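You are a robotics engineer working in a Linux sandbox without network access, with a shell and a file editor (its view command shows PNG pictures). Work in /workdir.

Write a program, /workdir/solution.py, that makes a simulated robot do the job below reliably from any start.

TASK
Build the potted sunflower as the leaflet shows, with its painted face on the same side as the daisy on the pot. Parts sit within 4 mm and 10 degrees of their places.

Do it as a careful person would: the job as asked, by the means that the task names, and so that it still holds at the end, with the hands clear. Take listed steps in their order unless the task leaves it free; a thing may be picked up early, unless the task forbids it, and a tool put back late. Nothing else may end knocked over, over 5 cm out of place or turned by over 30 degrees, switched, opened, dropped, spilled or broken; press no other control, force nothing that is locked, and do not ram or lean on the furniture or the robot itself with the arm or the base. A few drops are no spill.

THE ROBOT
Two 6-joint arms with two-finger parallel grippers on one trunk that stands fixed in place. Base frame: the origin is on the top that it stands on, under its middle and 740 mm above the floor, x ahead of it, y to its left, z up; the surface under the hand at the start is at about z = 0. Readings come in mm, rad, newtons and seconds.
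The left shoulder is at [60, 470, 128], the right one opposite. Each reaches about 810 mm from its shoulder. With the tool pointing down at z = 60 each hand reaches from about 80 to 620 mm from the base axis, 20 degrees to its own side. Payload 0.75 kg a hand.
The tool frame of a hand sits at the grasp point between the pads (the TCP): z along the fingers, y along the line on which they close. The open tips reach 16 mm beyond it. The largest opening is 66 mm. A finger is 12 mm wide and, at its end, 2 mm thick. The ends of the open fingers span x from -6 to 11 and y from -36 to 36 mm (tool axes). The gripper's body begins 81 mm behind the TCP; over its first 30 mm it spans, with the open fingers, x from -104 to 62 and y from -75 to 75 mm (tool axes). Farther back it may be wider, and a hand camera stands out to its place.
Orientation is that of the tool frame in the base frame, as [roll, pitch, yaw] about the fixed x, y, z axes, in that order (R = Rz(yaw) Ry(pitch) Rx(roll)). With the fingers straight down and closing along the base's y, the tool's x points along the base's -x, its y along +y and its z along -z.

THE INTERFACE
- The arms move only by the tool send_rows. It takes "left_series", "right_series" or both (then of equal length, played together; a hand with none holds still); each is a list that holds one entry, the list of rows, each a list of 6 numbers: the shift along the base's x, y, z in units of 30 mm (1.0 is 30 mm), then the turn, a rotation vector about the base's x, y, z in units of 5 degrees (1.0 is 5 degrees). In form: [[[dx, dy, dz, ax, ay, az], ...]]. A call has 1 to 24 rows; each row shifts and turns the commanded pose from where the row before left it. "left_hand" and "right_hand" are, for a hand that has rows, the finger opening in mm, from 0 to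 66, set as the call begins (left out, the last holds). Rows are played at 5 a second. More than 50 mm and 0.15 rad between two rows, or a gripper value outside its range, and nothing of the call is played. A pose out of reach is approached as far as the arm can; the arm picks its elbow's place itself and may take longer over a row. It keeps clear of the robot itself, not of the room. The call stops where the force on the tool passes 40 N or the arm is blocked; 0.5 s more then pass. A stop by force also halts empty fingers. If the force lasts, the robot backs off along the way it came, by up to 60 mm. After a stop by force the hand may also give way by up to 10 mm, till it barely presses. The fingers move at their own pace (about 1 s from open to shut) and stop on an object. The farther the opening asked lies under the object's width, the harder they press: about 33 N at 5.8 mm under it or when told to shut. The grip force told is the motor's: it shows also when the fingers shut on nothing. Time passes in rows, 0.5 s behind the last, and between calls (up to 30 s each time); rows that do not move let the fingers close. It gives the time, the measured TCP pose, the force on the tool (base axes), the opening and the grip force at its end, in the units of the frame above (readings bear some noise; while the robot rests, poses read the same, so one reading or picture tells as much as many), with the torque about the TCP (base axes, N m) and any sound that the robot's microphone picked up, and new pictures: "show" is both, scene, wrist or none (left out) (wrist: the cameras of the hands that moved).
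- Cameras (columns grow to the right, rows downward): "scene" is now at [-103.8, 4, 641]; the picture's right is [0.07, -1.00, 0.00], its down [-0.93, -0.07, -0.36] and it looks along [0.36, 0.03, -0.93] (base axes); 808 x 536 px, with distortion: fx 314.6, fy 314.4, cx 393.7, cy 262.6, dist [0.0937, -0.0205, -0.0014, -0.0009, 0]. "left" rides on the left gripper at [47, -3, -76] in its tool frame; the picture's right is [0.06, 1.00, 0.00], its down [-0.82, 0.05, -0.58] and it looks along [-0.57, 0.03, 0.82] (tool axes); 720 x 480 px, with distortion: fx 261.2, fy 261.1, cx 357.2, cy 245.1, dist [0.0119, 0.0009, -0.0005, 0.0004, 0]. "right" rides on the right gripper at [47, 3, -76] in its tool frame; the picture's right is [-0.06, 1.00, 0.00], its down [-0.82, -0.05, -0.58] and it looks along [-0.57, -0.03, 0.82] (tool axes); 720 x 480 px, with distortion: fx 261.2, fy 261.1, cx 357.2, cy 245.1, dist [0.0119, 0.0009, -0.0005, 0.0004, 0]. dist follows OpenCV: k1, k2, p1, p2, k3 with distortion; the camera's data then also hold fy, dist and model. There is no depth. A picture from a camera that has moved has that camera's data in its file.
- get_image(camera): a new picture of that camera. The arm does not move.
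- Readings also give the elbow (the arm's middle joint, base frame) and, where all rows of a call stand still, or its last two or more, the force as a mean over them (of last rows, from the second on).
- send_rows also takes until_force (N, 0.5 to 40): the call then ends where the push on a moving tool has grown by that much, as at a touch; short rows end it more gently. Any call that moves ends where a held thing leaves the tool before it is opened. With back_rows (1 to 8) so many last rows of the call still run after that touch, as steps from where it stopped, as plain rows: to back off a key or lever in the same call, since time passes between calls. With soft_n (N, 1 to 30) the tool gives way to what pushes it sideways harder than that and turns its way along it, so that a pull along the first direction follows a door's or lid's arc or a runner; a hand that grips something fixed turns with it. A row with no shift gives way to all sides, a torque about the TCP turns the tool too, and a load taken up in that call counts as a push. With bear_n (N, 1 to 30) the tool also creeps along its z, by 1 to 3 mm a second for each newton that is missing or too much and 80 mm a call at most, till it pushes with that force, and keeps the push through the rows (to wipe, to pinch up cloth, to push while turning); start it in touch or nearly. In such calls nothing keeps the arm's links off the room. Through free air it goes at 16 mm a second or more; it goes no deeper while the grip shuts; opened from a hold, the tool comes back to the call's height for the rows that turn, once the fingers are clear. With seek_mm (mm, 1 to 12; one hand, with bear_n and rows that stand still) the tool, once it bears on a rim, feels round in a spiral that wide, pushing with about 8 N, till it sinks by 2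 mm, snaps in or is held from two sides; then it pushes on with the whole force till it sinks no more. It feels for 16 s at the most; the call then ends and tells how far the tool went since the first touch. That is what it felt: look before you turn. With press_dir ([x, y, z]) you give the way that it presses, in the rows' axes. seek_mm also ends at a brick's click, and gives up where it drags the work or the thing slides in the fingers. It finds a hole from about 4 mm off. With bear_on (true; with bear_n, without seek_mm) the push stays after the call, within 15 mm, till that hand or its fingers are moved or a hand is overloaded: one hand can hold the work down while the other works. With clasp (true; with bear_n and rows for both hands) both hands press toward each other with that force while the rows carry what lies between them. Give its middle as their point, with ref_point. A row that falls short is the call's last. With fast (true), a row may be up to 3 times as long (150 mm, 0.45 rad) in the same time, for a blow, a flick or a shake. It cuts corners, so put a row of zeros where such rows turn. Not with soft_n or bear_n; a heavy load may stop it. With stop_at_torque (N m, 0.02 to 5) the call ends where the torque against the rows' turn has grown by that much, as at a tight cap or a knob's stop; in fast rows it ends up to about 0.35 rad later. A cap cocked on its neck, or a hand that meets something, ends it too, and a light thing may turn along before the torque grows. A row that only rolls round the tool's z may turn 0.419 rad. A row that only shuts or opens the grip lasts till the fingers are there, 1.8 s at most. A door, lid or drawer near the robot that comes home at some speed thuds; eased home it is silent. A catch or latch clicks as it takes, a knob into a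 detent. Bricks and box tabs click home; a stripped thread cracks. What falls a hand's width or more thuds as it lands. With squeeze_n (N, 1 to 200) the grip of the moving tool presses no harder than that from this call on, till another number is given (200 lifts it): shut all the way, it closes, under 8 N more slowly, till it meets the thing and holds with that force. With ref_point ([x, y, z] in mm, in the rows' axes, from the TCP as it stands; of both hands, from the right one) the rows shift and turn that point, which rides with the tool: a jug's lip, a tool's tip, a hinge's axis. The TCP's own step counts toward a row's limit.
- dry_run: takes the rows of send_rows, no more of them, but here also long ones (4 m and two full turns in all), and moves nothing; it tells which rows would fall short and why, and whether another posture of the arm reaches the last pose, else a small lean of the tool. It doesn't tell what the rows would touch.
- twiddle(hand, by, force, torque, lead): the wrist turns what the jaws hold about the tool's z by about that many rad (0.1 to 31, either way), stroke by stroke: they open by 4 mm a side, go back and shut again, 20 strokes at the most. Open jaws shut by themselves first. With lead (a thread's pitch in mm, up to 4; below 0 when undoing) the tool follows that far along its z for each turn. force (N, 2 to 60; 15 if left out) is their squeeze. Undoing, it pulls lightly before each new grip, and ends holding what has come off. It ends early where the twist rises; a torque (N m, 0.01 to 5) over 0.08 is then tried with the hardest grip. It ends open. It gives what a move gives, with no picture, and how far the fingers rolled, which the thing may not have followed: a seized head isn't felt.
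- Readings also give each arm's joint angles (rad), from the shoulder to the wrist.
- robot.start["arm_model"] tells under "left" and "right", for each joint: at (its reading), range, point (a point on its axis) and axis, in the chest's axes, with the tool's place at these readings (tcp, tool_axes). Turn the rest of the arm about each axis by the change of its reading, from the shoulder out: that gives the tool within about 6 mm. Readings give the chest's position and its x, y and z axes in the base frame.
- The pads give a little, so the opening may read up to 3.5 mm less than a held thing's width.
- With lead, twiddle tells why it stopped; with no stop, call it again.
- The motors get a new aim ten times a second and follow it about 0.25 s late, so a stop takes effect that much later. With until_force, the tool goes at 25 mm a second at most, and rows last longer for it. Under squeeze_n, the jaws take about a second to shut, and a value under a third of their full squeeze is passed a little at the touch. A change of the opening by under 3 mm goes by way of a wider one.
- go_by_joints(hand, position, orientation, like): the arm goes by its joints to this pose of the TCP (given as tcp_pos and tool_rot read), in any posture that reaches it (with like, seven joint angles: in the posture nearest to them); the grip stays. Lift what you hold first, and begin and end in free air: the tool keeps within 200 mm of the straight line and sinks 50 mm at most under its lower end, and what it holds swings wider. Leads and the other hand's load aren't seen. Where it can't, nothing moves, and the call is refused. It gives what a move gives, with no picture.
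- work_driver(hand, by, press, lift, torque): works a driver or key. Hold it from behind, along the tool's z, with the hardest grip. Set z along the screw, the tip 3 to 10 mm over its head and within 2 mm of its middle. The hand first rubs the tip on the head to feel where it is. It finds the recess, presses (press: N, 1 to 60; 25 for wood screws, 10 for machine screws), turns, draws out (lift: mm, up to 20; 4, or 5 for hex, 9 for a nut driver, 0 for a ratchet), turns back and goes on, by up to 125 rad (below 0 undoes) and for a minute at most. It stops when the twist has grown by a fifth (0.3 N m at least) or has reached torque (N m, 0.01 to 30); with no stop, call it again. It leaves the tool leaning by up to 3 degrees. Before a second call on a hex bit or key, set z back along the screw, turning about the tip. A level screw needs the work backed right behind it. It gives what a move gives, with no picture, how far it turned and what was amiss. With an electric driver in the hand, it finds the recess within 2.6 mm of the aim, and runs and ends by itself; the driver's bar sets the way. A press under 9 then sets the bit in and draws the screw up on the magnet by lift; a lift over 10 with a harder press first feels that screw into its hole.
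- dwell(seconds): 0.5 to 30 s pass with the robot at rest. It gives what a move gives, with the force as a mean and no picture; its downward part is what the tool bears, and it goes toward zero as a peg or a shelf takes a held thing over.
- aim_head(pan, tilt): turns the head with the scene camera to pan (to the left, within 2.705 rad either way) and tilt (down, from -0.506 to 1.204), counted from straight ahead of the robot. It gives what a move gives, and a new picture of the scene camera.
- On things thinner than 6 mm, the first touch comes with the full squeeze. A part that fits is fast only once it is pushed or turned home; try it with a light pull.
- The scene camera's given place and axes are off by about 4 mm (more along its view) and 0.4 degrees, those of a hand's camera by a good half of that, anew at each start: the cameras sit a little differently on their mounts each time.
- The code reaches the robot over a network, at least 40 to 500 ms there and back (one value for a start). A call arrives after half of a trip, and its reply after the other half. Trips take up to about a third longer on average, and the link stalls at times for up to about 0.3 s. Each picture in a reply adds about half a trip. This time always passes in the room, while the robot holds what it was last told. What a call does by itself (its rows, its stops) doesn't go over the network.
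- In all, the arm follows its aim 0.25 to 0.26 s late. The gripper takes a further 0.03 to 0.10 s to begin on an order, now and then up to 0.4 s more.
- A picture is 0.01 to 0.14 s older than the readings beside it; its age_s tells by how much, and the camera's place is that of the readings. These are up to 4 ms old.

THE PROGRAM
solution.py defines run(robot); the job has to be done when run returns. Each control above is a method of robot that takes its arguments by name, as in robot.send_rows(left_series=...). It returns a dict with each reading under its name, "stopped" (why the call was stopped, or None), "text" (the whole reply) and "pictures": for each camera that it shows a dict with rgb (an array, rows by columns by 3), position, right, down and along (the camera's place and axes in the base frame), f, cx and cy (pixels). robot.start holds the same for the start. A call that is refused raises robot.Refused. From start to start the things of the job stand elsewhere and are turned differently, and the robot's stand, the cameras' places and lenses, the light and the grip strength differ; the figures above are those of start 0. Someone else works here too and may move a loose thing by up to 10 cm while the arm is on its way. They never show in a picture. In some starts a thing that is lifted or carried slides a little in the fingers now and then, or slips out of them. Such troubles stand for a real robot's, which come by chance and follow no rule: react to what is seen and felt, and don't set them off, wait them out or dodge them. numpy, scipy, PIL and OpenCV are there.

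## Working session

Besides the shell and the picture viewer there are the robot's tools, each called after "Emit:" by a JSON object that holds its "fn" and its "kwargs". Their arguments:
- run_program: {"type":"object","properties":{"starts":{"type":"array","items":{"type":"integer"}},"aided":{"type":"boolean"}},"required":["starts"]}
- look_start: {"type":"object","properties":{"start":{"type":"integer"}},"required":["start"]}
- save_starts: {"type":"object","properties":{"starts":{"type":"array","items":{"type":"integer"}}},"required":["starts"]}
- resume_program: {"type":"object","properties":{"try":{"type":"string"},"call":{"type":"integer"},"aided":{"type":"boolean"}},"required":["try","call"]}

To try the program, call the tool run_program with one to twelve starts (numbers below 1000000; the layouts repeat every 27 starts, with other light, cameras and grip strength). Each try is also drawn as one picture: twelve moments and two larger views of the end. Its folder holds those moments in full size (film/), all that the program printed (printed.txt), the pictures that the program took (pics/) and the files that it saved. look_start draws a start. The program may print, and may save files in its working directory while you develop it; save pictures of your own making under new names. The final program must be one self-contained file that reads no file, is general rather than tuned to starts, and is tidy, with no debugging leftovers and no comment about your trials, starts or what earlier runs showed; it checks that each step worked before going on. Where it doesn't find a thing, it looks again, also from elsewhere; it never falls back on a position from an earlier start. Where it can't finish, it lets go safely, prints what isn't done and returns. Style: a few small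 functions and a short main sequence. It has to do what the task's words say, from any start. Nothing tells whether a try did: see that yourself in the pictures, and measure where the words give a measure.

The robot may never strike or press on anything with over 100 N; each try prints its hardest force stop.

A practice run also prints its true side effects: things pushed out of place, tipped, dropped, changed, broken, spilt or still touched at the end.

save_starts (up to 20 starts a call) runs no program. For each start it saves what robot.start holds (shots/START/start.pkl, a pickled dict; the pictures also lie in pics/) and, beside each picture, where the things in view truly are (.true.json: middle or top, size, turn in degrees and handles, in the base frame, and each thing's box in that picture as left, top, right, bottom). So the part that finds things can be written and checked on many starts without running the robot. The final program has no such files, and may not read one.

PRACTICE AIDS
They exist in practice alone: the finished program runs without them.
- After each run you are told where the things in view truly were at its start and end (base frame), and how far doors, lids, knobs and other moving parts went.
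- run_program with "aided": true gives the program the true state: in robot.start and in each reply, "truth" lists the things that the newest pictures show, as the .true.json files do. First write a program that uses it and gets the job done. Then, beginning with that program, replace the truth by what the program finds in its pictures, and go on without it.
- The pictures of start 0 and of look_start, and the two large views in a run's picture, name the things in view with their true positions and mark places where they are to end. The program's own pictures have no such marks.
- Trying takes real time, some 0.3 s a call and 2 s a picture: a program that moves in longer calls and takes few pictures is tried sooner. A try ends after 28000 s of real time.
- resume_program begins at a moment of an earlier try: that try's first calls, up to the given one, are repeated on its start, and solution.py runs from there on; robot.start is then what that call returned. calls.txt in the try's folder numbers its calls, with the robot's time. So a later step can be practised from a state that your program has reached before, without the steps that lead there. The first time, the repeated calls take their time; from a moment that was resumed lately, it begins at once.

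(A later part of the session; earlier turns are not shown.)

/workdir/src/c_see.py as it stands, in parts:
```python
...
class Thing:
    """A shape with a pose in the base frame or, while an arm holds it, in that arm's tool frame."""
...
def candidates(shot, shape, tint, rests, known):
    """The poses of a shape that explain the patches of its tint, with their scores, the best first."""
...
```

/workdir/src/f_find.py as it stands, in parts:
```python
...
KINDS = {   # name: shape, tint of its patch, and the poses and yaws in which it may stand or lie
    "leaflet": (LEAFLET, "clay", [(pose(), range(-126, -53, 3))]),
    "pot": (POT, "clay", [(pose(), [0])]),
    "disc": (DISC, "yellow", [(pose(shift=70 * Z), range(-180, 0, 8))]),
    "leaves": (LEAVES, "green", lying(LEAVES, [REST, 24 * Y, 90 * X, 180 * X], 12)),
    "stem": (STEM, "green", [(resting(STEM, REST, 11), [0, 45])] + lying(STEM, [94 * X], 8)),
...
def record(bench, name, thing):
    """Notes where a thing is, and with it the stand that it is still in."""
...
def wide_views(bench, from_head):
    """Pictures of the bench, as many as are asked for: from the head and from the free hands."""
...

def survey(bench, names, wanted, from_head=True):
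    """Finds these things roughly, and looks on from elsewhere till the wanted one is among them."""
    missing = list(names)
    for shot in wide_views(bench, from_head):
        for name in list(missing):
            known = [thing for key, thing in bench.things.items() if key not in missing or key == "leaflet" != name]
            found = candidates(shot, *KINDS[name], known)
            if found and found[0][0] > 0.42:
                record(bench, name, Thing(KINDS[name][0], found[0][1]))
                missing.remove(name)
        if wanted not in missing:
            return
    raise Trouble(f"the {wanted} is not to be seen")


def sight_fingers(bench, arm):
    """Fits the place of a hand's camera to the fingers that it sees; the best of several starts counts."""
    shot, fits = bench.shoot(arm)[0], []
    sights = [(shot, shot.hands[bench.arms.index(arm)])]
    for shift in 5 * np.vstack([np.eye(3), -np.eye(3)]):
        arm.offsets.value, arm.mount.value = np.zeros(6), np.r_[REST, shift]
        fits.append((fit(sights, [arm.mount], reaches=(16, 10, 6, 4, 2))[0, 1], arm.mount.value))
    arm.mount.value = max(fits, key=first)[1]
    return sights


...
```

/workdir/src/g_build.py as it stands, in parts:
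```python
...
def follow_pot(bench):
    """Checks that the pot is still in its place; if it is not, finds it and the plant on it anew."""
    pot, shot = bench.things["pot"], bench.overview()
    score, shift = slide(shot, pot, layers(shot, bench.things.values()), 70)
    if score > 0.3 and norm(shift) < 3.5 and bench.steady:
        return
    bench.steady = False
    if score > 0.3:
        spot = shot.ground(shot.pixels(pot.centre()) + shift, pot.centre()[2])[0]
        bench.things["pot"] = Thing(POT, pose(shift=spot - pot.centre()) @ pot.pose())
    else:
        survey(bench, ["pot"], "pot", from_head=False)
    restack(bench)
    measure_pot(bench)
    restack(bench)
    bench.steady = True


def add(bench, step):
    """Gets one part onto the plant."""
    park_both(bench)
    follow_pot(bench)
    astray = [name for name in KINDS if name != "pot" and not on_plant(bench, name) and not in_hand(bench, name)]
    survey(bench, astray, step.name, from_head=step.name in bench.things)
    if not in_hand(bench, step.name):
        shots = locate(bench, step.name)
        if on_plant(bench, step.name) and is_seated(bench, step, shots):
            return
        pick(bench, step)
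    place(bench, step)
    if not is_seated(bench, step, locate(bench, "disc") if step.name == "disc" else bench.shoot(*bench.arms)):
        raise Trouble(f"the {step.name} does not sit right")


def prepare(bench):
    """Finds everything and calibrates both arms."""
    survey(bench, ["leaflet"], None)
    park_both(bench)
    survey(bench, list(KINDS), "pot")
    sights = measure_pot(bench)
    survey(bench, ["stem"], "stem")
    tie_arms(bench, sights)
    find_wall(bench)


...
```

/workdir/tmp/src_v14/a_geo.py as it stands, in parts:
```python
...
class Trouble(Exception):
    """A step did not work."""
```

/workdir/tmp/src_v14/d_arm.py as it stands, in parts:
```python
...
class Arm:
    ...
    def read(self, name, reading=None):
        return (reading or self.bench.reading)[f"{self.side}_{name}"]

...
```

View /workdir/tmp/m.png

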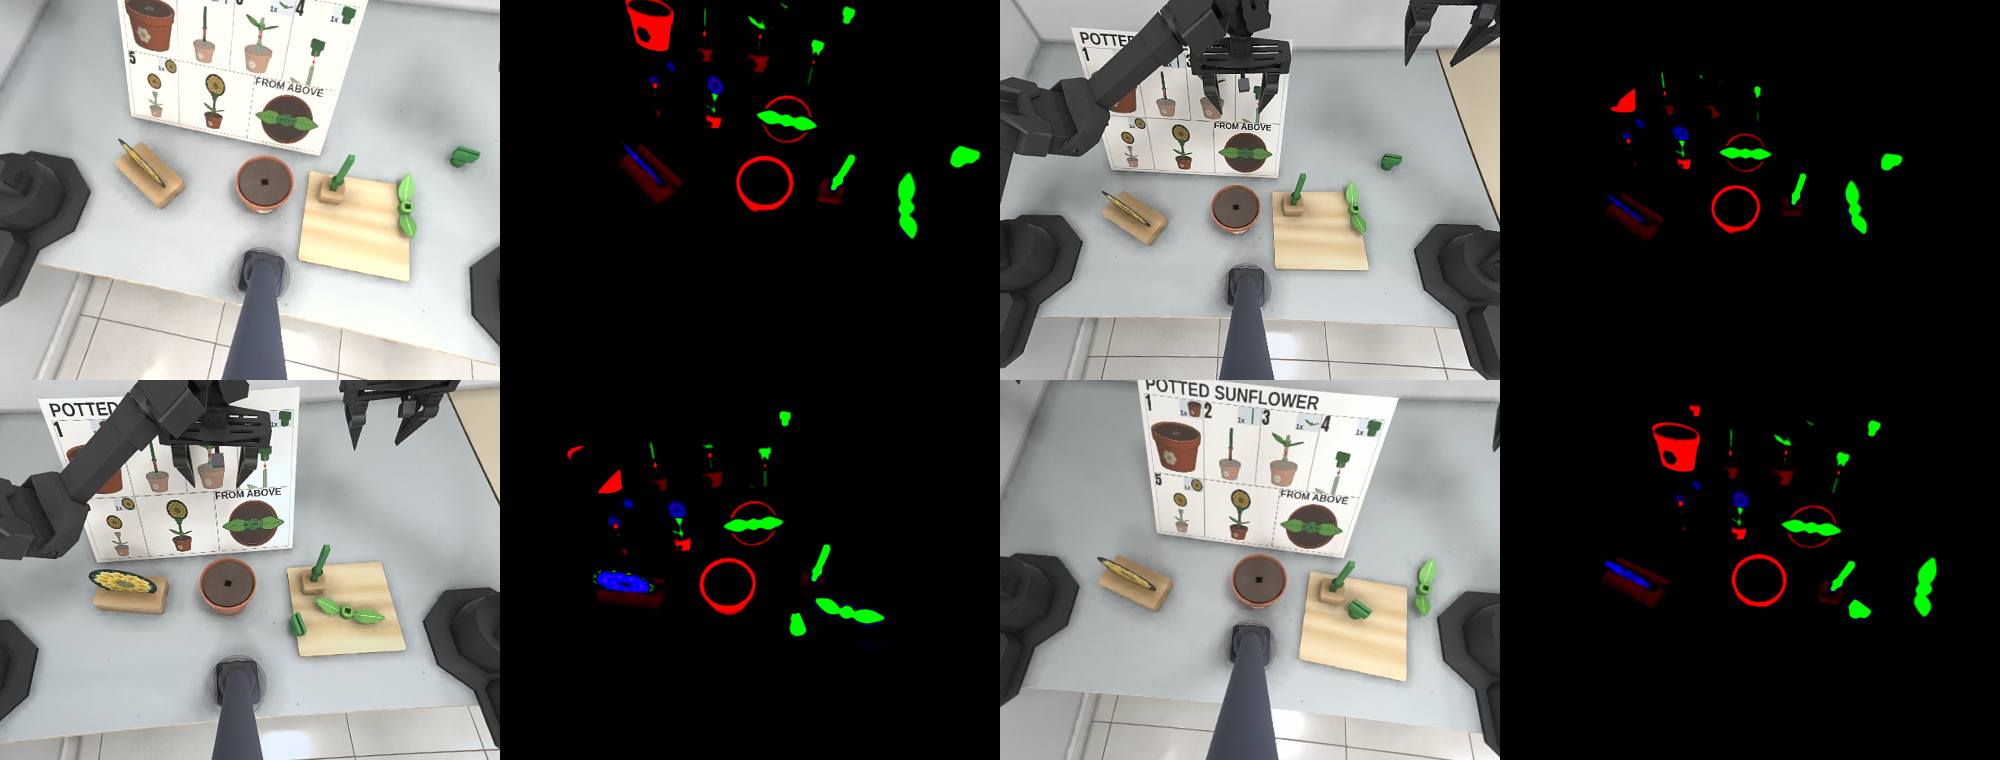

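```bash
cd /workdir && python3 - <<'E'
p='src/f_find.py'; s=open(p).read()
old=s[s.index('def survey('):s.index('def sight_fingers')]
new='''def survey(bench, wanted, others=(), from_head=True):
    """Finds things roughly, and looks on from elsewhere till the wanted ones are among them."""
    missing = [name for name in KINDS if name in wanted or name in others]
    for shot in wide_views(bench, from_head):
        for name in list(missing):
            known = [thing for key, thing in bench.things.items() if key not in missing or key == "leaflet" != name]
            found = candidates(shot, *KINDS[name], known)
            if found and found[0][0] > 0.42:
                record(bench, name, Thing(KINDS[name][0], found[0][1]))
                missing.remove(name)
        if not set(wanted) & set(missing):
            return
    raise Trouble(f"not to be seen: {', '.join(missing)}")


'''
s=s.replace(old,new); open(p,'w').write(s)
p='src/g_build.py'; s=open(p).read()
s=s.replace('survey(bench, ["pot"], "pot", from_head=False)','survey(bench, ["pot"], from_head=False)')
s=s.replace('survey(bench, astray, step.name, from_head=step.name in bench.things)','survey(bench, {step.name} & set(astray), astray, from_head=step.name in bench.things)')
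s=s.replace('survey(bench, ["leaflet"], None)','survey(bench, [], ["leaflet"])')
s=s.replace('survey(bench, list(KINDS), "pot")','survey(bench, KINDS)')
s=s.replace('survey(bench, ["stem"], "stem")','survey(bench, ["stem"])')
open(p,'w').write(s)
E
grep -n "survey(" src/*.py; tools/build.sh dev/harness.py; cat tools/brief.sh; cat tmp/ends.py
```

```text
src/f_find.py:72:def survey(bench, wanted, others=(), from_head=True):
src/g_build.py:200:        survey(bench, ["pot"], from_head=False)
src/g_build.py:212:    survey(bench, {step.name} & set(astray), astray, from_head=step.name in bench.things)
src/g_build.py:225:    survey(bench, [], ["leaflet"])
src/g_build.py:227:    survey(bench, KINDS)
src/g_build.py:229:    survey(bench, ["stem"])
1347 solution.py
#!/bin/bash
for d in "$@"; do echo "== $d"; grep -E "!!|TEXT|STOPPED|LAG|is_seated \[|tie_arms \[|VARIANT|choose_grasp|still_held|measure_pot \[|locate \[|set_down|Traceback|Error" $d/log.txt | grep -v "fit \|!! add\|!! prepare" | cut -c1-${W:-200}; done
import pickle,sys
for d in sys.argv[1:]:
    R=pickle.load(open(d+'/log.pkl','rb')); last={}
    for r in R:
        for t in r.get('truth') or []: last[t['name']]=t
    print(d)
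    for n,t in last.items():
        if n in('daisy pot','square stem','leaf pair','disc clip','sunflower disc'): print('  ',n,t['centre'],t['yaw'],t['tilt'],{k:v for k,v in t.items() if k not in('name','centre','yaw','tilt','box','boxes')})
```

Emit:
{"fn": "run_program", "kwargs": {"starts": [39,40,42,43,45,52], "aided": true}}

```text
start 39: the program ran to its end; ended at 1094 s after 531 calls; force stops 0; side effects: none; picture: runs/023_start39/film.png
truly, at the start (base frame, mm): daisy pot middle [146.0, 58.0, 36.0], turned 146.0 degrees; square stem middle [198.0, -115.0, 86.0], turned -90.0 degrees; leaf pair middle [236.0, -311.0, 16.0], turned 176.0 degrees; disc clip middle [74.0, -158.0, 30.0], turned 164.0 degrees; sunflower disc middle [170.0, 223.0, 70.0], turned -115.0 degrees; sunflower leaflet middle [390.0, 57.0, 133.0], turned -94.0 degrees; sunflower disc holder middle [172.0, 222.0, 16.0], turned -115.0 degrees; flower parts board middle [148.0, -170.0, 20.0], turned -90.0 degrees
truly, at the end (base frame, mm): daisy pot middle [146.0, 58.0, 36.0], turned 146.0 degrees; square stem middle [146.0, 58.0, 112.0], turned -124.0 degrees; leaf pair middle [146.0, 58.0, 115.0], turned 147.0 degrees; disc clip middle [160.0, -109.0, 29.0], turned 147.0 degrees; sunflower disc middle [170.0, 223.0, 70.0], turned -115.0 degrees; sunflower disc holder middle [172.0, 222.0, 16.0], turned -115.0 degrees; brush box middle [270.0, -723.0, 10.0], turned 1.0 degrees; flower parts board middle [161.0, -169.0, 20.0], turned -93.0 degrees; sunflower leaflet middle [390.0, 57.0, 133.0], turned -94.0 degrees
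stopped in row 13 (right hand): the held thing left the tool; the commanded pose is now the measured one
the fingers met something above the clip
the fingers met something above the clip
the fingers met something above the clip
the fingers met something above the clip
the fingers missed the clip
no grasp of the clip leaves room
the right hand is held down
not built in: clip, disc
t 1094.3 calls 531 cpu 162

start 40: the program ran to its end; ended at 859 s after 449 calls; force stops 0; side effects: none; picture: runs/023_start40/film.png
truly, at the start (base frame, mm): daisy pot middle [164.0, 26.0, 36.0], turned -76.0 degrees; square stem middle [194.0, -105.0, 86.0], turned -89.0 degrees; leaf pair middle [189.0, -248.0, 25.0], turned -176.0 degrees; disc clip middle [320.0, -350.0, 21.0], turned -101.0 degrees; sunflower disc middle [154.0, 258.0, 70.0], turned -122.0 degrees; sunflower leaflet middle [380.0, 133.0, 133.0], turned -92.0 degrees; flower parts board middle [144.0, -160.0, 20.0], turned -89.0 degrees; sunflower disc holder middle [156.0, 257.0, 16.0], turned -122.0 degrees
truly, at the end (base frame, mm): daisy pot middle [169.0, 85.0, 36.0], turned -75.0 degrees; square stem middle [169.0, 86.0, 112.0], turned -165.0 degrees; leaf pair middle [169.0, 86.0, 114.0], turned 106.0 degrees; disc clip middle [169.0, 85.0, 192.0], turned -74.0 degrees; sunflower disc middle [172.0, 87.0, 254.0], turned -74.0 degrees; sunflower disc holder middle [155.0, 259.0, 16.0], turned -122.0 degrees; sunflower leaflet middle [380.0, 133.0, 133.0], turned -92.0 degrees; brush box middle [270.0, -723.0, 10.0], turned 1.0 degrees; flower parts board middle [143.0, -163.0, 20.0], turned -89.0 degrees
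the pot is not where it was seen
the sunflower is built
t 859.4 calls 449 cpu 114

start 42: the program ran to its end; ended at 823 s after 410 calls; force stops 0; side effects: none; picture: runs/023_start42/film.png
truly, at the start (base frame, mm): daisy pot middle [152.0, 24.0, 36.0], turned 168.0 degrees; square stem middle [194.0, -111.0, 86.0], turned -93.0 degrees; leaf pair middle [208.0, -304.0, 16.0], turned 4.0 degrees; disc clip middle [93.0, -214.0, 30.0], turned -166.0 degrees; sunflower disc middle [209.0, 224.0, 70.0], turned -82.0 degrees; sunflower leaflet middle [385.0, 96.0, 133.0], turned -90.0 degrees; sunflower disc holder middle [211.0, 225.0, 16.0], turned -82.0 degrees; flower parts board middle [141.0, -163.0, 20.0], turned -93.0 degrees
truly, at the end (base frame, mm): daisy pot middle [152.0, 24.0, 36.0], turned 168.0 degrees; square stem middle [152.0, 24.0, 112.0], turned 78.0 degrees; leaf pair middle [152.0, 24.0, 114.0], turned 169.0 degrees; disc clip middle [153.0, 25.0, 191.0], turned -12.0 degrees; sunflower disc middle [154.0, 24.0, 254.0], turned 168.0 degrees; sunflower disc holder middle [209.0, 225.0, 16.0], turned -82.0 degrees; brush box middle [270.0, -723.0, 10.0], turned 1.0 degrees; sunflower leaflet middle [385.0, 96.0, 133.0], turned -90.0 degrees; flower parts board middle [140.0, -166.0, 20.0], turned -93.0 degrees
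the sunflower is built
t 822.9 calls 410 cpu 122

start 43: the program ran to its end; ended at 835 s after 465 calls; force stops 0; side effects: none; picture: runs/023_start43/film.png
truly, at the start (base frame, mm): daisy pot middle [169.0, 51.0, 36.0], turned -147.0 degrees; square stem middle [209.0, -120.0, 86.0], turned -89.0 degrees; leaf pair middle [24.0, -224.0, 16.0], turned -65.0 degrees; disc clip middle [183.0, -180.0, 30.0], turned 36.0 degrees; sunflower disc middle [164.0, 226.0, 70.0], turned -124.0 degrees; sunflower leaflet middle [384.0, 17.0, 133.0], turned -90.0 degrees; sunflower disc holder middle [166.0, 225.0, 16.0], turned -124.0 degrees; flower parts board middle [159.0, -175.0, 20.0], turned -89.0 degrees
truly, at the end (base frame, mm): daisy pot middle [209.0, 96.0, 36.0], turned -149.0 degrees; square stem middle [210.0, 95.0, 112.0], turned 121.0 degrees; leaf pair middle [209.0, 96.0, 114.0], turned 31.0 degrees; disc clip middle [210.0, 96.0, 192.0], turned 31.0 degrees; sunflower disc middle [208.0, 98.0, 254.0], turned -149.0 degrees; sunflower disc holder middle [165.0, 226.0, 16.0], turned -124.0 degrees; brush box middle [270.0, -723.0, 10.0], turned 1.0 degrees; flower parts board middle [159.0, -175.0, 20.0], turned -89.0 degrees
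the pot is not where it was seen
the clip does not sit right
the sunflower is built
t 834.9 calls 465 cpu 142

start 45: the program ran to its end; ended at 1064 s after 554 calls; force stops 0; side effects: none; picture: runs/023_start45/film.png
truly, at the start (base frame, mm): daisy pot middle [177.0, 40.0, 36.0], turned -116.0 degrees; square stem middle [198.0, -115.0, 86.0], turned -90.0 degrees; leaf pair middle [37.0, -164.0, 19.0], turned 32.0 degrees; disc clip middle [205.0, -187.0, 30.0], turned 39.0 degrees; sunflower disc middle [126.0, 240.0, 70.0], turned -73.0 degrees; sunflower leaflet middle [384.0, 48.0, 133.0], turned -90.0 degrees; flower parts board middle [148.0, -170.0, 20.0], turned -90.0 degrees; sunflower disc holder middle [128.0, 241.0, 16.0], turned -73.0 degrees
truly, at the end (base frame, mm): daisy pot middle [177.0, 40.0, 36.0], turned -116.0 degrees; square stem middle [177.0, 41.0, 112.0], turned -26.0 degrees; leaf pair middle [178.0, 40.0, 114.0], turned -116.0 degrees; disc clip middle [177.0, 40.0, 192.0], turned -116.0 degrees; sunflower disc middle [177.0, 41.0, 254.0], turned -116.0 degrees; sunflower disc holder middle [129.0, 242.0, 16.0], turned -73.0 degrees; brush box middle [270.0, -723.0, 10.0], turned 1.0 degrees; flower parts board middle [146.0, -171.0, 20.0], turned -90.0 degrees; sunflower leaflet middle [384.0, 48.0, 133.0], turned -90.0 degrees
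the disc does not sit right
the sunflower is built
t 1064.0 calls 554 cpu 150

start 52: the program ran to its end; ended at 1253 s after 702 calls; force stops 0; side effects: none; picture: runs/023_start52/film.png
truly, at the start (base frame, mm): daisy pot middle [187.0, 35.0, 36.0], turned -99.0 degrees; square stem middle [195.0, -123.0, 86.0], turned -93.0 degrees; leaf pair middle [56.0, -136.0, 25.0], turned 179.0 degrees; disc clip middle [156.0, -309.0, 19.0], turned 92.0 degrees; sunflower disc middle [198.0, 291.0, 70.0], turned -57.0 degrees; sunflower leaflet middle [386.0, 43.0, 133.0], turned -88.0 degrees; flower parts board middle [142.0, -175.0, 20.0], turned -93.0 degrees; sunflower disc holder middle [200.0, 292.0, 16.0], turned -57.0 degrees
truly, at the end (base frame, mm): daisy pot middle [225.0, 127.0, 36.0], turned -101.0 degrees; square stem middle [225.0, 127.0, 112.0], turned 169.0 degrees; leaf pair middle [225.0, 128.0, 115.0], turned 79.0 degrees; disc clip middle [156.0, -306.0, 19.0], turned 89.0 degrees; sunflower disc middle [198.0, 291.0, 70.0], turned -57.0 degrees; sunflower disc holder middle [200.0, 292.0, 16.0], turned -57.0 degrees; brush box middle [270.0, -723.0, 10.0], turned 1.0 degrees; flower parts board middle [140.0, -178.0, 20.0], turned -93.0 degrees
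the pot is not where it was seen
the clip has to be gripped anew
the clip has to be gripped anew
the clip has to be gripped anew
the clip has to be gripped anew
the clip has to be gripped anew
the clip has to be gripped anew
the clip has to be gripped anew
the clip has to be gripped anew
not built in: clip, disc
t 1253.1 calls 702 cpu 162
```

```bash
cd /workdir; W=220 tools/brief.sh runs/023_start39 runs/023_start52
```

```text
== runs/023_start39
[68 191s] measure_pot [] 30.7s  pot[2.5 0.3 2. ]y-0.5t0.0/0 stem[-2.1  5.7  0. ]y90.0t0.0/0
[70 207s] tie_arms [] 12.4s  pot[-1.5  0.2  2. ]y-0.1t0.0/0 stem[-2.1  0.3  0.5]y90.4t0.1/0
[85 254s] locate ['stem'] 5.5s  stem[-2.1  0.3 -0.9]y90.2t0.2/0
[88 266s] choose_grasp ['stem'] 0.3s right width 10 back 0 worth 3 lean 5
[158 368s] is_seated ['stem'] 0.4s True [-0.1 -0.1  0.5] [ 0.2 -0.1  0.2]
[176 416s] locate ['leaves'] 3.7s  leaves[-1.6  0.3 -0.3]y179.8t0.3/0
[178 424s] choose_grasp ['leaves'] 2.0s right width 24 back 4 worth 3 lean 25
[260 540s] is_seated ['leaves'] 0.6s True [ 0.4  0.3 -0.7] [-0.4  0.2  0.4]
[276 583s] locate ['clip'] 3.8s  clip[-1.8  0.7  1.2]y-0.4t0.2/0
[278 590s] choose_grasp ['clip'] 1.7s right width 15.5 back 0 worth 3 lean 25
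[295 617s] TEXT heard: thud
[295 617s] STOPPED stopped in row 13 (right hand): the held thing left the tool; the commanded pose is now the measured one
[295 617s] !! place Trouble('stopped in row 13 (right hand): the held thing left the tool; the commanded pose is now the measured one')
[295 617s] still_held [] 0.0s False
[311 652s] locate ['clip'] 5.0s  clip[-1.5  0.7  1.5]y175.1t90.3/90
[313 663s] choose_grasp ['clip'] 1.3s right width 15.5 back 0 worth 3 lean 45
[322 677s]    LAG right [ 2.8 -0.3 -0.8  0.9 -2.6 26.5] [ 91.3  29.3 207.3  92.5 106.8  90.1]
[322 677s] !! pick Trouble('the fingers met something above the clip')
[340 716s] locate ['clip'] 7.7s  clip[-2.   0.1  1.7]y-178.4t89.9/90
[343 732s] choose_grasp ['clip'] 1.3s right width 15.5 back 0 worth 3 lean 55
[352 749s]    LAG right [-1.   0.1  1.9 -1.2 -2.1 22.9] [ 101.2   24.3  204.    73.5   98.8 -200.4]
[352 749s] !! pick Trouble('the fingers met something above the clip')
[369 787s] locate ['clip'] 5.0s  clip[-2.3  0.4  1.1]y-179.5t90.0/90
[371 796s] choose_grasp ['clip'] 1.3s right width 15.5 back 0 worth 3 lean 65
[381 811s] !! pick Trouble('the fingers met something above the clip')
[397 843s] locate ['clip'] 5.1s  clip[-1.7  0.1  1.8]y-179.0t89.5/90
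[399 852s] choose_grasp ['clip'] 1.3s right width 15.5 back 0 worth 3 lean 40
[408 869s]    LAG right [ 0.2  0.   2.3 -3.3 -1.4 25.9] [  88.1   31.9  209.4  102.5  112.2 -234.2]
[408 869s] !! pick Trouble('the fingers met something above the clip')
[424 903s] locate ['clip'] 4.8s  clip[-2.3  0.8  0.9]y-179.5t89.8/90
[427 916s] choose_grasp ['clip'] 1.6s right width 15.5 back 0 worth 3 lean 70
[437 933s]    LAG right [-1.3  0.4  1.5 -4.1 -2.5 22.3] [ 115.    19.5  202.3   42.1   89.  -167.4]
[438 934s]    LAG right [-1.   0.6  1.6 -5.8 -1.4 23.5] [ 115.2   19.9  202.3   42.6   88.7 -167.7]
[439 935s]    LAG right [-0.8  0.9  1.7 -7.3  0.2 22. ] [ 115.4   20.8  202.3   43.1   88.  -168.1]
[440 936s]    LAG right [-0.8  0.8  1.9 -8.6  1.8 22.7] [ 115.7   20.9  201.9   42.4   88.3 -167.7]
[441 937s]    LAG right [-0.7  0.7  2.1 -9.5  2.8 23. ] [ 115.7   20.9  201.9   42.2   88.3 -167.7]
[442 938s]    LAG right [ -0.5   0.7   2.3 -10.6   3.9  23.4] [ 115.7   20.9  201.9   42.2   88.3 -167.7]
[448 946s] !! pick Trouble('the fingers missed the clip')
[450 948s]    LAG right [-3.8  0.9  1.3 -2.6 -8.8  3. ] [ 114.5   17.1  199.7   39.3   96.  -163.7]
[451 949s]    LAG right [-3.8  1.2  1.4 -3.  -8.   3.4] [ 114.5   14.8  197.2   38.6  100.5 -162. ]
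[452 951s]    LAG right [-3.6  0.9  1.6 -2.1 -7.6  4.8] [ 114.5   14.5  197.    38.2  100.5 -162. ]
[466 985s] locate ['clip'] 5.4s  clip[-2.3  0.8  1.2]y-178.8t90.4/90
[468 995s] !! choose_grasp Trouble('no grasp of the clip leaves room')
[468 995s] !! pick Trouble('no grasp of the clip leaves room')
[479 1017s] locate ['clip'] 4.8s  clip[-1.9  0.4  1.7]y-179.1t90.2/90
[481 1029s] choose_grasp ['clip'] 1.3s right width 15.5 back 0 worth 3 lean 65
[492 1047s]    LAG right [-0.9  0.3  1.7 -4.4 -2.5 21.7] [ 106.1   20.9  203.7   53.4   93.5 -186.8]
[493 1048s]    LAG right [-0.7  0.3  1.6 -5.5 -2.  23.7] [ 106.3   20.9  203.7   53.4   93.4 -186.6]
[494 1048s]    LAG right [-0.6  0.3  1.8 -5.4 -1.3 25.3] [ 106.3   21.3  203.2   53.1   93.7 -186.6]
[495 1050s]    LAG right [-0.5  0.4  1.9 -5.5 -1.  27.1] [ 106.1   21.5  203.    53.2   94.1 -186.8]
[496 1050s]    LAG right [-0.2  0.5  1.9 -5.6  0.1 29.1] [ 106.1   21.5  203.    53.4   93.9 -186.8]
[497 1051s]    LAG right [ 0.   0.4  2.  -5.5  1.2 30.8] [ 106.1   21.5  203.    53.4   93.7 -186.9]
[498 1052s]    LAG right [ 0.3  0.4  2.1 -6.1  2.6 32.6] [ 106.3   21.5  203.    53.4   93.5 -186.9]
[499 1053s]    LAG right [ 0.5  0.4  2.1 -6.1  3.5 34.3] [ 106.3   21.5  203.    53.4   93.4 -186.8]
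[500 1054s]    LAG right [ 0.8  0.2  2.1 -5.8  4.8 35.9] [ 106.3   21.5  203.    53.4   93.2 -186.8]
[501 1056s]    LAG right [ 1.6 -0.4  1.6 -3.3 10.2 34.6] [ 106.6   22.3  202.3   53.9   91.1 -186.8]
[502 1057s]    LAG right [ 1.3 -0.3  1.4 -3.6  9.5 29.6] [ 106.6   22.3  202.1   53.8   91.5 -186.1]
[504 1059s] !! pick Trouble('the right hand is held down')
[504 1059s] still_held [] 0.0s True
[506 1061s]    LAG right [-3.4  0.9  2.  -5.8 -8.2  3.8] [ 105.9   20.9  200.9   49.2   99.5 -181.9]
[510 1065s]    LAG right [-3.6  1.   1.5 -3.7 -7.6  3.4] [ 105.9   15.4  196.3   47.5  107.2 -176.5]
[529 1088s] set_down ['clip'] 0.7s 
== runs/023_start52
[24 61s] !! measure_pot Trouble('the pot is not where it was seen')
[90 248s] measure_pot [] 35.2s  pot[ 7.5 -0.1  2. ]y-0.1t0.0/0 stem[3.  1.6 0. ]y93.0t0.0/0
[92 262s] tie_arms [] 11.3s  pot[ 7.5 -0.1  2. ]y-0.1t0.0/0 stem[ 2.9 -2.7  0. ]y93.0t0.0/0
[104 289s] locate ['stem'] 4.2s  stem[ 6.7  1.2 -0.3]y90.8t0.3/0
[106 296s] choose_grasp ['stem'] 0.4s right width 10 back 0 worth 3 lean 30
[141 360s]    LAG right [ -2.2   1.5   0.1   0.5  -0.7 -22.2] [128.8  63.4  86.2   1.9 118.3 -12.2]
[179 398s] is_seated ['stem'] 0.4s True [-0.3  0.2  0.6] [-0.   0.1 -0.5]
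[195 438s] locate ['leaves'] 4.4s  leaves[ 7.6  0.3 -1.1]y179.7t0.5/0
[197 447s] choose_grasp ['leaves'] 1.0s right width 24 back 4 worth 3 lean 30
[273 545s]    LAG right [ -2.1   1.4   0.6  -1.7  -4.2 -23.6] [128.3  61.6 105.9   4.5 100.4 -16.1]
[274 546s]    LAG right [ -2.4   1.6   0.3  -1.6  -3.9 -22.8] [128.3  60.4 100.4   4.  106.5 -14.8]
[275 547s]    LAG right [ -2.2   1.6   0.4  -1.6  -2.1 -22.3] [128.3  60.2  94.9   4.  111.2 -14.8]
[276 548s]    LAG right [ -2.1   1.6   0.5  -2.1  -1.2 -22.3] [128.3  60.2  89.5   4.  116.1 -14.8]
[279 552s] is_seated ['leaves'] 0.6s True [ 0.  -0.4  0.3] [-0.1 -0.7 -0.4]
[296 598s] locate ['clip'] 3.6s  clip[8.7 1.1 2.6]y179.7t70.9/71
[298 605s] choose_grasp ['clip'] 0.7s right width 15.5 back 0 worth 3 lean 70
[328 644s] set_down ['clip'] 0.7s 
[328 644s] !! place Trouble('the clip has to be gripped anew')
[342 672s] locate ['clip'] 5.1s  clip[8.7 1.1 2.6]y178.7t70.8/71
[344 682s] choose_grasp ['clip'] 0.8s right width 15.5 back 0 worth 3 lean 85
[377 724s] set_down ['clip'] 1.0s 
[377 724s] !! place Trouble('the clip has to be gripped anew')
[392 762s] locate ['clip'] 3.7s  clip[7.9 0.6 1.9]y179.7t70.4/71
[394 771s] choose_grasp ['clip'] 0.9s right width 15.5 back 0 worth 3 lean 90
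[425 811s] set_down ['clip'] 0.7s 
[425 811s] !! place Trouble('the clip has to be gripped anew')
[440 845s] locate ['clip'] 5.1s  clip[8.2 1.4 1.5]y179.6t70.5/71
[442 853s] choose_grasp ['clip'] 0.8s right width 15.5 back 0 worth 3 lean 60
[482 900s] set_down ['clip'] 0.9s 
[482 900s] !! place Trouble('the clip has to be gripped anew')
[496 930s] locate ['clip'] 4.9s  clip[8.6 1.5 1.5]y179.3t70.1/71
[499 943s] choose_grasp ['clip'] 0.9s right width 15.5 back 0 worth 3 lean 60
[535 987s] set_down ['clip'] 0.8s 
[535 987s] !! place Trouble('the clip has to be gripped anew')
[548 1016s] locate ['clip'] 4.4s  clip[7.5 1.4 1.3]y179.0t70.3/71
[550 1024s] choose_grasp ['clip'] 0.9s right width 15.5 back 0 worth 3 lean 60
[587 1069s] set_down ['clip'] 0.8s 
[587 1069s] !! place Trouble('the clip has to be gripped anew')
[602 1105s] locate ['clip'] 4.2s  clip[8.3 0.7 1.7]y179.7t70.3/71
[605 1117s] choose_grasp ['clip'] 1.0s right width 15.5 back 0 worth 3 lean 60
[643 1163s] set_down ['clip'] 0.8s 
[643 1163s] !! place Trouble('the clip has to be gripped anew')
[657 1194s] locate ['clip'] 3.3s  clip[7.7 1.4 1.8]y178.8t70.8/71
[659 1200s] choose_grasp ['clip'] 1.1s right width 15.5 back 0 worth 3 lean 60
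[700 1249s] set_down ['clip'] 0.8s 
[700 1249s] !! place Trouble('the clip has to be gripped anew')
```

View /workdir/runs/023_start39/film.png

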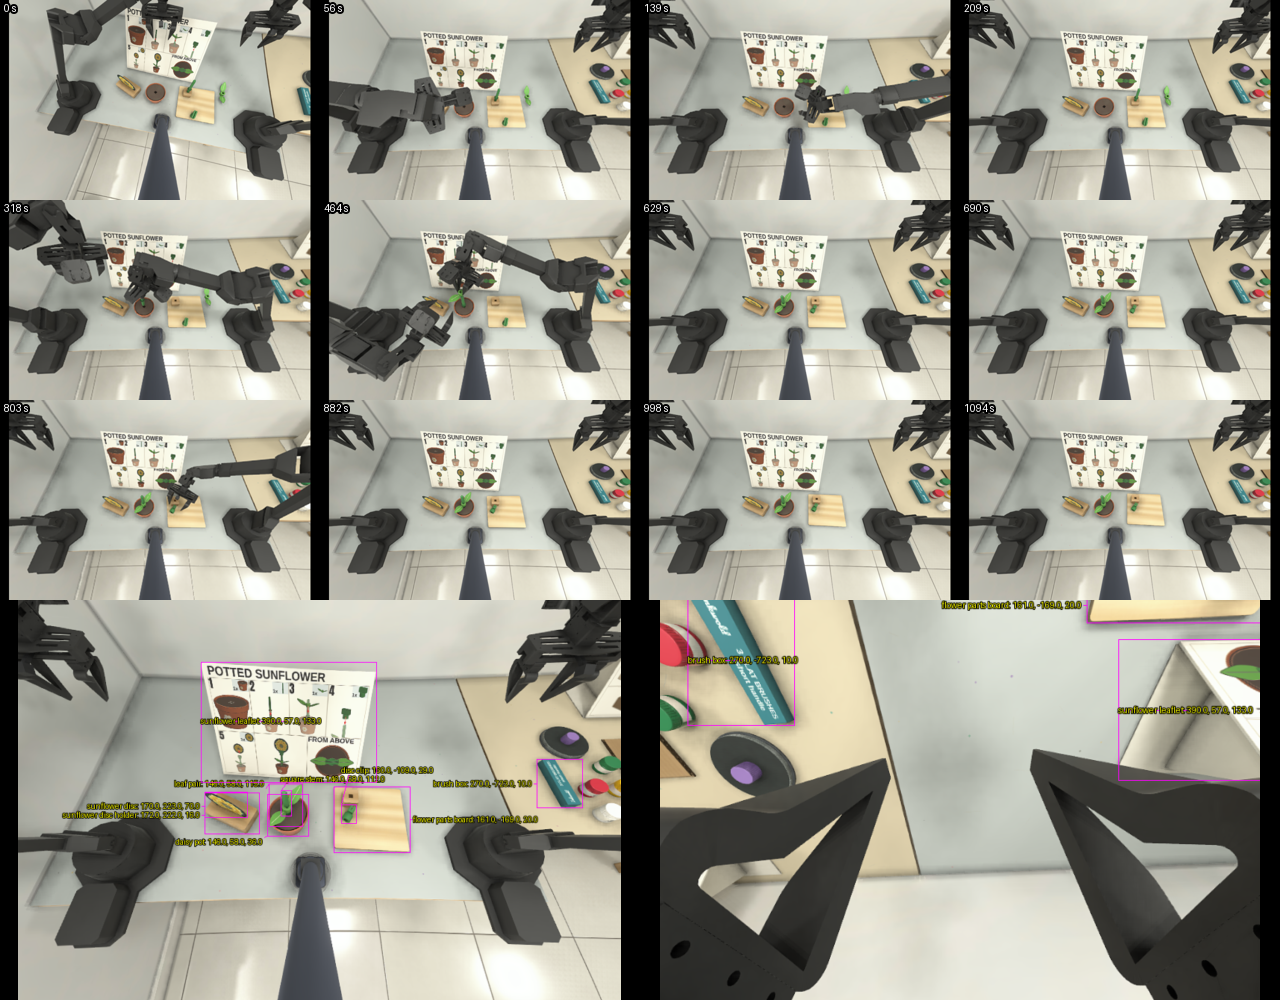

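```bash
cd /workdir && grep -E "TRUTH" runs/023_start39/log.txt | grep -v "square stem\|leaf pair" | cut -c1-170; echo; awk -F'[][ ]' '$2>=276 && $2<=345' runs/023_start39/log.txt | grep -v "fit " | cut -c1-260 | head -70
```

```text
[288 608s]    TRUTH disc clip [73.0, -159.0, 30.0] 163.0 0 -> [72.0, -162.0, 30.0] 164.0 1
[289 608s]    TRUTH disc clip [72.0, -162.0, 30.0] 164.0 1 -> [72.0, -163.0, 35.0] 164.0 1
[290 609s]    TRUTH disc clip [72.0, -163.0, 35.0] 164.0 1 -> [72.0, -161.0, 44.0] 164.0 1
[291 610s]    TRUTH disc clip [72.0, -161.0, 44.0] 164.0 1 -> [72.0, -160.0, 51.0] 163.0 0
[292 611s]    TRUTH disc clip [72.0, -160.0, 51.0] 163.0 0 -> [73.0, -160.0, 57.0] 164.0 0
[293 612s]    TRUTH disc clip [73.0, -160.0, 57.0] 164.0 0 -> [73.0, -158.0, 60.0] 163.0 0
[295 617s]    TRUTH disc clip [73.0, -158.0, 60.0] 163.0 0 -> [147.0, -103.0, 29.0] 151.0 90
[321 676s]    TRUTH disc clip [147.0, -103.0, 29.0] 151.0 90 -> [147.0, -103.0, 29.0] 118.0 90
[322 677s]    TRUTH disc clip [147.0, -103.0, 29.0] 118.0 90 -> [147.0, -100.0, 29.0] 84.0 90
[323 678s]    TRUTH disc clip [147.0, -100.0, 29.0] 84.0 90 -> [147.0, -100.0, 29.0] 107.0 90
[324 679s]    TRUTH disc clip [147.0, -100.0, 29.0] 107.0 90 -> [147.0, -100.0, 29.0] 146.0 90
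[352 749s]    TRUTH disc clip [147.0, -100.0, 29.0] 146.0 90 -> [147.0, -100.0, 29.0] 82.0 90
[353 750s]    TRUTH disc clip [147.0, -100.0, 29.0] 82.0 90 -> [147.0, -100.0, 29.0] 146.0 90
[381 811s]    TRUTH disc clip [147.0, -100.0, 29.0] 146.0 90 -> [147.0, -100.0, 29.0] 96.0 90
[382 812s]    TRUTH disc clip [147.0, -100.0, 29.0] 96.0 90 -> [146.0, -103.0, 29.0] 142.0 90
[383 812s]    TRUTH disc clip [146.0, -103.0, 29.0] 142.0 90 -> [146.0, -103.0, 29.0] 146.0 90
[407 868s]    TRUTH disc clip [146.0, -103.0, 29.0] 146.0 90 -> [146.0, -103.0, 29.0] 120.0 90
[408 869s]    TRUTH disc clip [146.0, -103.0, 29.0] 120.0 90 -> [147.0, -101.0, 29.0] 78.0 90
[409 870s]    TRUTH disc clip [147.0, -101.0, 29.0] 78.0 90 -> [147.0, -101.0, 29.0] 100.0 90
[410 871s]    TRUTH disc clip [147.0, -101.0, 29.0] 100.0 90 -> [147.0, -102.0, 29.0] 146.0 90
[436 932s]    TRUTH disc clip [147.0, -102.0, 29.0] 146.0 90 -> [147.0, -102.0, 29.0] 104.0 90
[437 933s]    TRUTH disc clip [147.0, -102.0, 29.0] 104.0 90 -> [147.0, -102.0, 29.0] 80.0 90
[438 934s]    TRUTH disc clip [147.0, -102.0, 29.0] 80.0 90 -> [147.0, -101.0, 29.0] 95.0 90
[439 935s]    TRUTH disc clip [147.0, -101.0, 29.0] 95.0 90 -> [147.0, -101.0, 29.0] 84.0 90
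[440 936s]    TRUTH disc clip [147.0, -101.0, 29.0] 84.0 90 -> [147.0, -101.0, 29.0] 79.0 90
[441 937s]    TRUTH disc clip [147.0, -101.0, 29.0] 79.0 90 -> [147.0, -101.0, 29.0] 82.0 90
[443 939s]    TRUTH disc clip [147.0, -101.0, 29.0] 80.0 90 -> [158.0, -107.0, 29.0] -53.0 90
[443 939s]    TRUTH flower parts board [147.0, -170.0, 20.0] -90.0 0 -> [155.0, -176.0, 20.0] -93.0 0
[444 940s]    TRUTH disc clip [158.0, -107.0, 29.0] -53.0 90 -> [158.0, -108.0, 29.0] 130.0 90
[445 940s]    TRUTH disc clip [158.0, -108.0, 29.0] 130.0 90 -> [158.0, -108.0, 29.0] -129.0 90
[446 941s]    TRUTH disc clip [158.0, -108.0, 29.0] -129.0 90 -> [158.0, -108.0, 29.0] 145.0 90
[447 944s]    TRUTH disc clip [158.0, -108.0, 29.0] 145.0 90 -> [157.0, -110.0, 29.0] 98.0 90
[448 946s]    TRUTH disc clip [157.0, -110.0, 29.0] 98.0 90 -> [156.0, -110.0, 29.0] 147.0 90
[449 947s]    TRUTH disc clip [156.0, -110.0, 29.0] 147.0 90 -> [156.0, -110.0, 29.0] -121.0 90
[450 948s]    TRUTH disc clip [156.0, -110.0, 29.0] -121.0 90 -> [157.0, -110.0, 29.0] 148.0 90
[490 1045s]    TRUTH disc clip [157.0, -110.0, 29.0] 148.0 90 -> [157.0, -110.0, 29.0] 105.0 90
[491 1046s]    TRUTH disc clip [157.0, -110.0, 29.0] 105.0 90 -> [157.0, -110.0, 29.0] 87.0 90
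[492 1047s]    TRUTH disc clip [157.0, -110.0, 29.0] 87.0 90 -> [157.0, -110.0, 29.0] 79.0 90
[493 1048s]    TRUTH disc clip [157.0, -110.0, 29.0] 79.0 90 -> [157.0, -109.0, 29.0] 75.0 90
[494 1048s]    TRUTH disc clip [157.0, -109.0, 29.0] 75.0 90 -> [157.0, -109.0, 29.0] 71.0 90
[501 1056s]    TRUTH disc clip [158.0, -108.0, 29.0] 67.0 90 -> [160.0, -103.0, 29.0] -145.0 90
[502 1057s]    TRUTH disc clip [160.0, -103.0, 29.0] -145.0 90 -> [160.0, -103.0, 29.0] -153.0 90
[503 1058s]    TRUTH disc clip [160.0, -103.0, 29.0] -153.0 90 -> [160.0, -107.0, 29.0] 116.0 89
[504 1059s]    TRUTH disc clip [160.0, -107.0, 29.0] 116.0 89 -> [159.0, -112.0, 29.0] 88.0 89
[505 1060s]    TRUTH disc clip [159.0, -112.0, 29.0] 88.0 89 -> [159.0, -116.0, 30.0] 88.0 89
[506 1061s]    TRUTH disc clip [159.0, -116.0, 30.0] 88.0 89 -> [158.0, -116.0, 36.0] 86.0 89
[507 1062s]    TRUTH disc clip [158.0, -116.0, 36.0] 86.0 89 -> [159.0, -114.0, 44.0] 90.0 89
[508 1063s]    TRUTH disc clip [159.0, -114.0, 44.0] 90.0 89 -> [159.0, -113.0, 51.0] 86.0 89
[509 1064s]    TRUTH disc clip [159.0, -113.0, 51.0] 86.0 89 -> [160.0, -112.0, 56.0] 89.0 89
[510 1065s]    TRUTH disc clip [160.0, -112.0, 56.0] 89.0 89 -> [160.0, -112.0, 68.0] 90.0 89
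[511 1066s]    TRUTH disc clip [160.0, -112.0, 68.0] 90.0 89 -> [159.0, -112.0, 80.0] 97.0 89
[513 1068s]    TRUTH disc clip [160.0, -111.0, 80.0] 98.0 89 -> [161.0, -110.0, 80.0] 120.0 89
[514 1069s]    TRUTH disc clip [161.0, -110.0, 80.0] 120.0 89 -> [162.0, -109.0, 78.0] 147.0 89
[515 1070s]    TRUTH disc clip [162.0, -109.0, 78.0] 147.0 89 -> [159.0, -111.0, 69.0] 120.0 89
[516 1071s]    TRUTH disc clip [159.0, -111.0, 69.0] 120.0 89 -> [160.0, -112.0, 63.0] 116.0 89
[517 1072s]    TRUTH disc clip [160.0, -112.0, 63.0] 116.0 89 -> [159.0, -112.0, 57.0] 93.0 89
[518 1073s]    TRUTH disc clip [159.0, -112.0, 57.0] 93.0 89 -> [158.0, -112.0, 52.0] 90.0 89
[519 1074s]    TRUTH disc clip [158.0, -112.0, 52.0] 90.0 89 -> [159.0, -112.0, 47.0] 104.0 89
[520 1075s]    TRUTH disc clip [159.0, -112.0, 47.0] 104.0 89 -> [159.0, -113.0, 41.0] 107.0 89
[521 1076s]    TRUTH disc clip [159.0, -113.0, 41.0] 107.0 89 -> [159.0, -113.0, 36.0] 95.0 89
[522 1077s]    TRUTH disc clip [159.0, -113.0, 36.0] 95.0 89 -> [160.0, -112.0, 31.0] 99.0 89
[524 1080s]    TRUTH disc clip [160.0, -111.0, 29.0] 101.0 89 -> [160.0, -110.0, 29.0] 147.0 90
[524 1080s]    TRUTH flower parts board [157.0, -176.0, 20.0] -93.0 0 -> [159.0, -172.0, 20.0] -93.0 0
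[525 1083s]    TRUTH disc clip [160.0, -110.0, 29.0] 147.0 90 -> [162.0, -107.0, 29.0] 147.0 90
[525 1083s]    TRUTH flower parts board [159.0, -172.0, 20.0] -93.0 0 -> [161.0, -169.0, 20.0] -93.0 0
[526 1084s]    TRUTH disc clip [162.0, -107.0, 29.0] 147.0 90 -> [160.0, -109.0, 29.0] -179.0 90
[527 1085s]    TRUTH disc clip [160.0, -109.0, 29.0] -179.0 90 -> [160.0, -109.0, 29.0] 147.0 90

[276 583s] locate ['clip'] 3.8s  clip[-1.8  0.7  1.2]y-0.4t0.2/0
[278 590s] choose_grasp ['clip'] 1.7s right width 15.5 back 0 worth 3 lean 25
[280 597s]   settle right (2, 5) -> None 0 calls, miss [-0.2 -0.6  0.4 -0.2 -0.4  1.2] w 65.8
[285 603s]   glide right (12,) -> True 3 calls, miss [-0.1 -0.1 -0.1  0.   0.4  0.8] w 30.9
[286 604s]   settle right () -> None 1 calls, miss [-0.1  0.1 -0.3  0.2  0.3  1.9] w 30.9
[288 608s]    TRUTH disc clip [73.0, -159.0, 30.0] 163.0 0 -> [72.0, -162.0, 30.0] 164.0 1
[289 608s]    TRUTH disc clip [72.0, -162.0, 30.0] 164.0 1 -> [72.0, -163.0, 35.0] 164.0 1
[290 609s]    TRUTH disc clip [72.0, -163.0, 35.0] 164.0 1 -> [72.0, -161.0, 44.0] 164.0 1
[291 610s]    TRUTH disc clip [72.0, -161.0, 44.0] 164.0 1 -> [72.0, -160.0, 51.0] 163.0 0
[292 611s]    TRUTH disc clip [72.0, -160.0, 51.0] 163.0 0 -> [73.0, -160.0, 57.0] 164.0 0
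[292 611s]   glide right (6, 22) -> True 5 calls, miss [-0.1 -0.   0.1  0.2 -0.6 -0.4] w 15.0
[292 611s]       (-0.7 -2.5 -27.9 F-2) (-1.0 -3.9 -22.5 F-3) (-0.5 -1.6 -13.8 F-3) (-0.5 -1.2 -6.8 F-3) (0.2 -0.6 -0.4 F-2)
[293 612s]    TRUTH disc clip [73.0, -160.0, 57.0] 164.0 0 -> [73.0, -158.0, 60.0] 163.0 0
[293 612s]   glide right (15, 22) -> True 1 calls, miss [ 0.3 -0.1 -0.2  0.   0.4  0.1] w 15.0
[293 612s] pick ['clip'] 2.3s  stem[-1.7  1.3 -1.1]y-89.3t0.2/0 clip[-2.6  1.   1.5]y-0.1t0.4/0
[295 617s]    TRUTH disc clip [73.0, -158.0, 60.0] 163.0 0 -> [147.0, -103.0, 29.0] 151.0 90
[295 617s] TEXT heard: thud
[295 617s] STOPPED stopped in row 13 (right hand): the held thing left the tool; the commanded pose is now the measured one
[295 617s] !! place Trouble('stopped in row 13 (right hand): the held thing left the tool; the commanded pose is now the measured one')
[295 617s] !! add Trouble('stopped in row 13 (right hand): the held thing left the tool; the commanded pose is now the measured one')
[295 617s] still_held [] 0.0s False
[297 619s]   glide right (15, 22) -> True 2 calls, miss [ 0.5 -0.3  0.  -1.  -3.6  5.3] w 0.0
[298 622s] recover [] 0.1s 
[301 629s] follow_pot [] 0.1s 
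[302 630s] survey [] 1.2s  leaflet[-1.6  1.5 -0.5]y1.0t0.0/0 pot[-1.7  1.1  0.9]y0.7t0.2/0 disc[-2.5 -1.7  0. ]y-1.0t0.0/93 stem[-1.7  1.3 -1.1]y-89.3t0.2/0 leaves[-1.7  1.3 -1.5]y-0.3t0.2/0 clip[-1.4  2.5 -4.5]y-11.0t0.0/90
[311 652s] locate ['clip'] 5.0s  clip[-1.5  0.7  1.5]y175.1t90.3/90
[313 663s] choose_grasp ['clip'] 1.3s right width 15.5 back 0 worth 3 lean 45
[316 670s]   settle right (2, 5) -> None 1 calls, miss [ 0.1 -0.1 -0.  -0.1 -0.6 -0.5] w 66.0
[321 676s]    TRUTH disc clip [147.0, -103.0, 29.0] 151.0 90 -> [147.0, -103.0, 29.0] 118.0 90
[322 677s]    TRUTH disc clip [147.0, -103.0, 29.0] 118.0 90 -> [147.0, -100.0, 29.0] 84.0 90
[322 677s]    LAG right [ 2.8 -0.3 -0.8  0.9 -2.6 26.5] [ 91.3  29.3 207.3  92.5 106.8  90.1]
[322 677s]   glide right (12,) -> False 4 calls, miss [ 1.3  0.1  0.1  0.7  2.3 10.6] w 30.0
[322 677s] !! pick Trouble('the fingers met something above the clip')
[322 677s] !! add Trouble('the fingers met something above the clip')
[323 678s]    TRUTH disc clip [147.0, -100.0, 29.0] 84.0 90 -> [147.0, -100.0, 29.0] 107.0 90
[324 679s]    TRUTH disc clip [147.0, -100.0, 29.0] 107.0 90 -> [147.0, -100.0, 29.0] 146.0 90
[325 680s]   glide right (15, 22) -> True 3 calls, miss [-1.2  0.3  0.2 -1.9 -2.8 -7. ] w 31.2
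[326 682s] recover [] 0.0s 
[329 688s] follow_pot [] 0.1s 
[330 690s] survey [] 1.2s  leaflet[-1.5  1.5 -0.5]y1.0t0.0/0 pot[-1.7  1.1  0.9]y0.7t0.2/0 disc[-2.5 -1.9  0. ]y-1.0t0.0/93 stem[-1.7  1.3 -1.1]y-89.3t0.2/0 leaves[-1.7  1.3 -1.5]y-0.3t0.2/0 clip[-1.3  1.4 -4.5]y-6.0t0.0/90
[340 716s] locate ['clip'] 7.7s  clip[-2.   0.1  1.7]y-178.4t89.9/90
[343 732s] choose_grasp ['clip'] 1.3s right width 15.5 back 0 worth 3 lean 55
```

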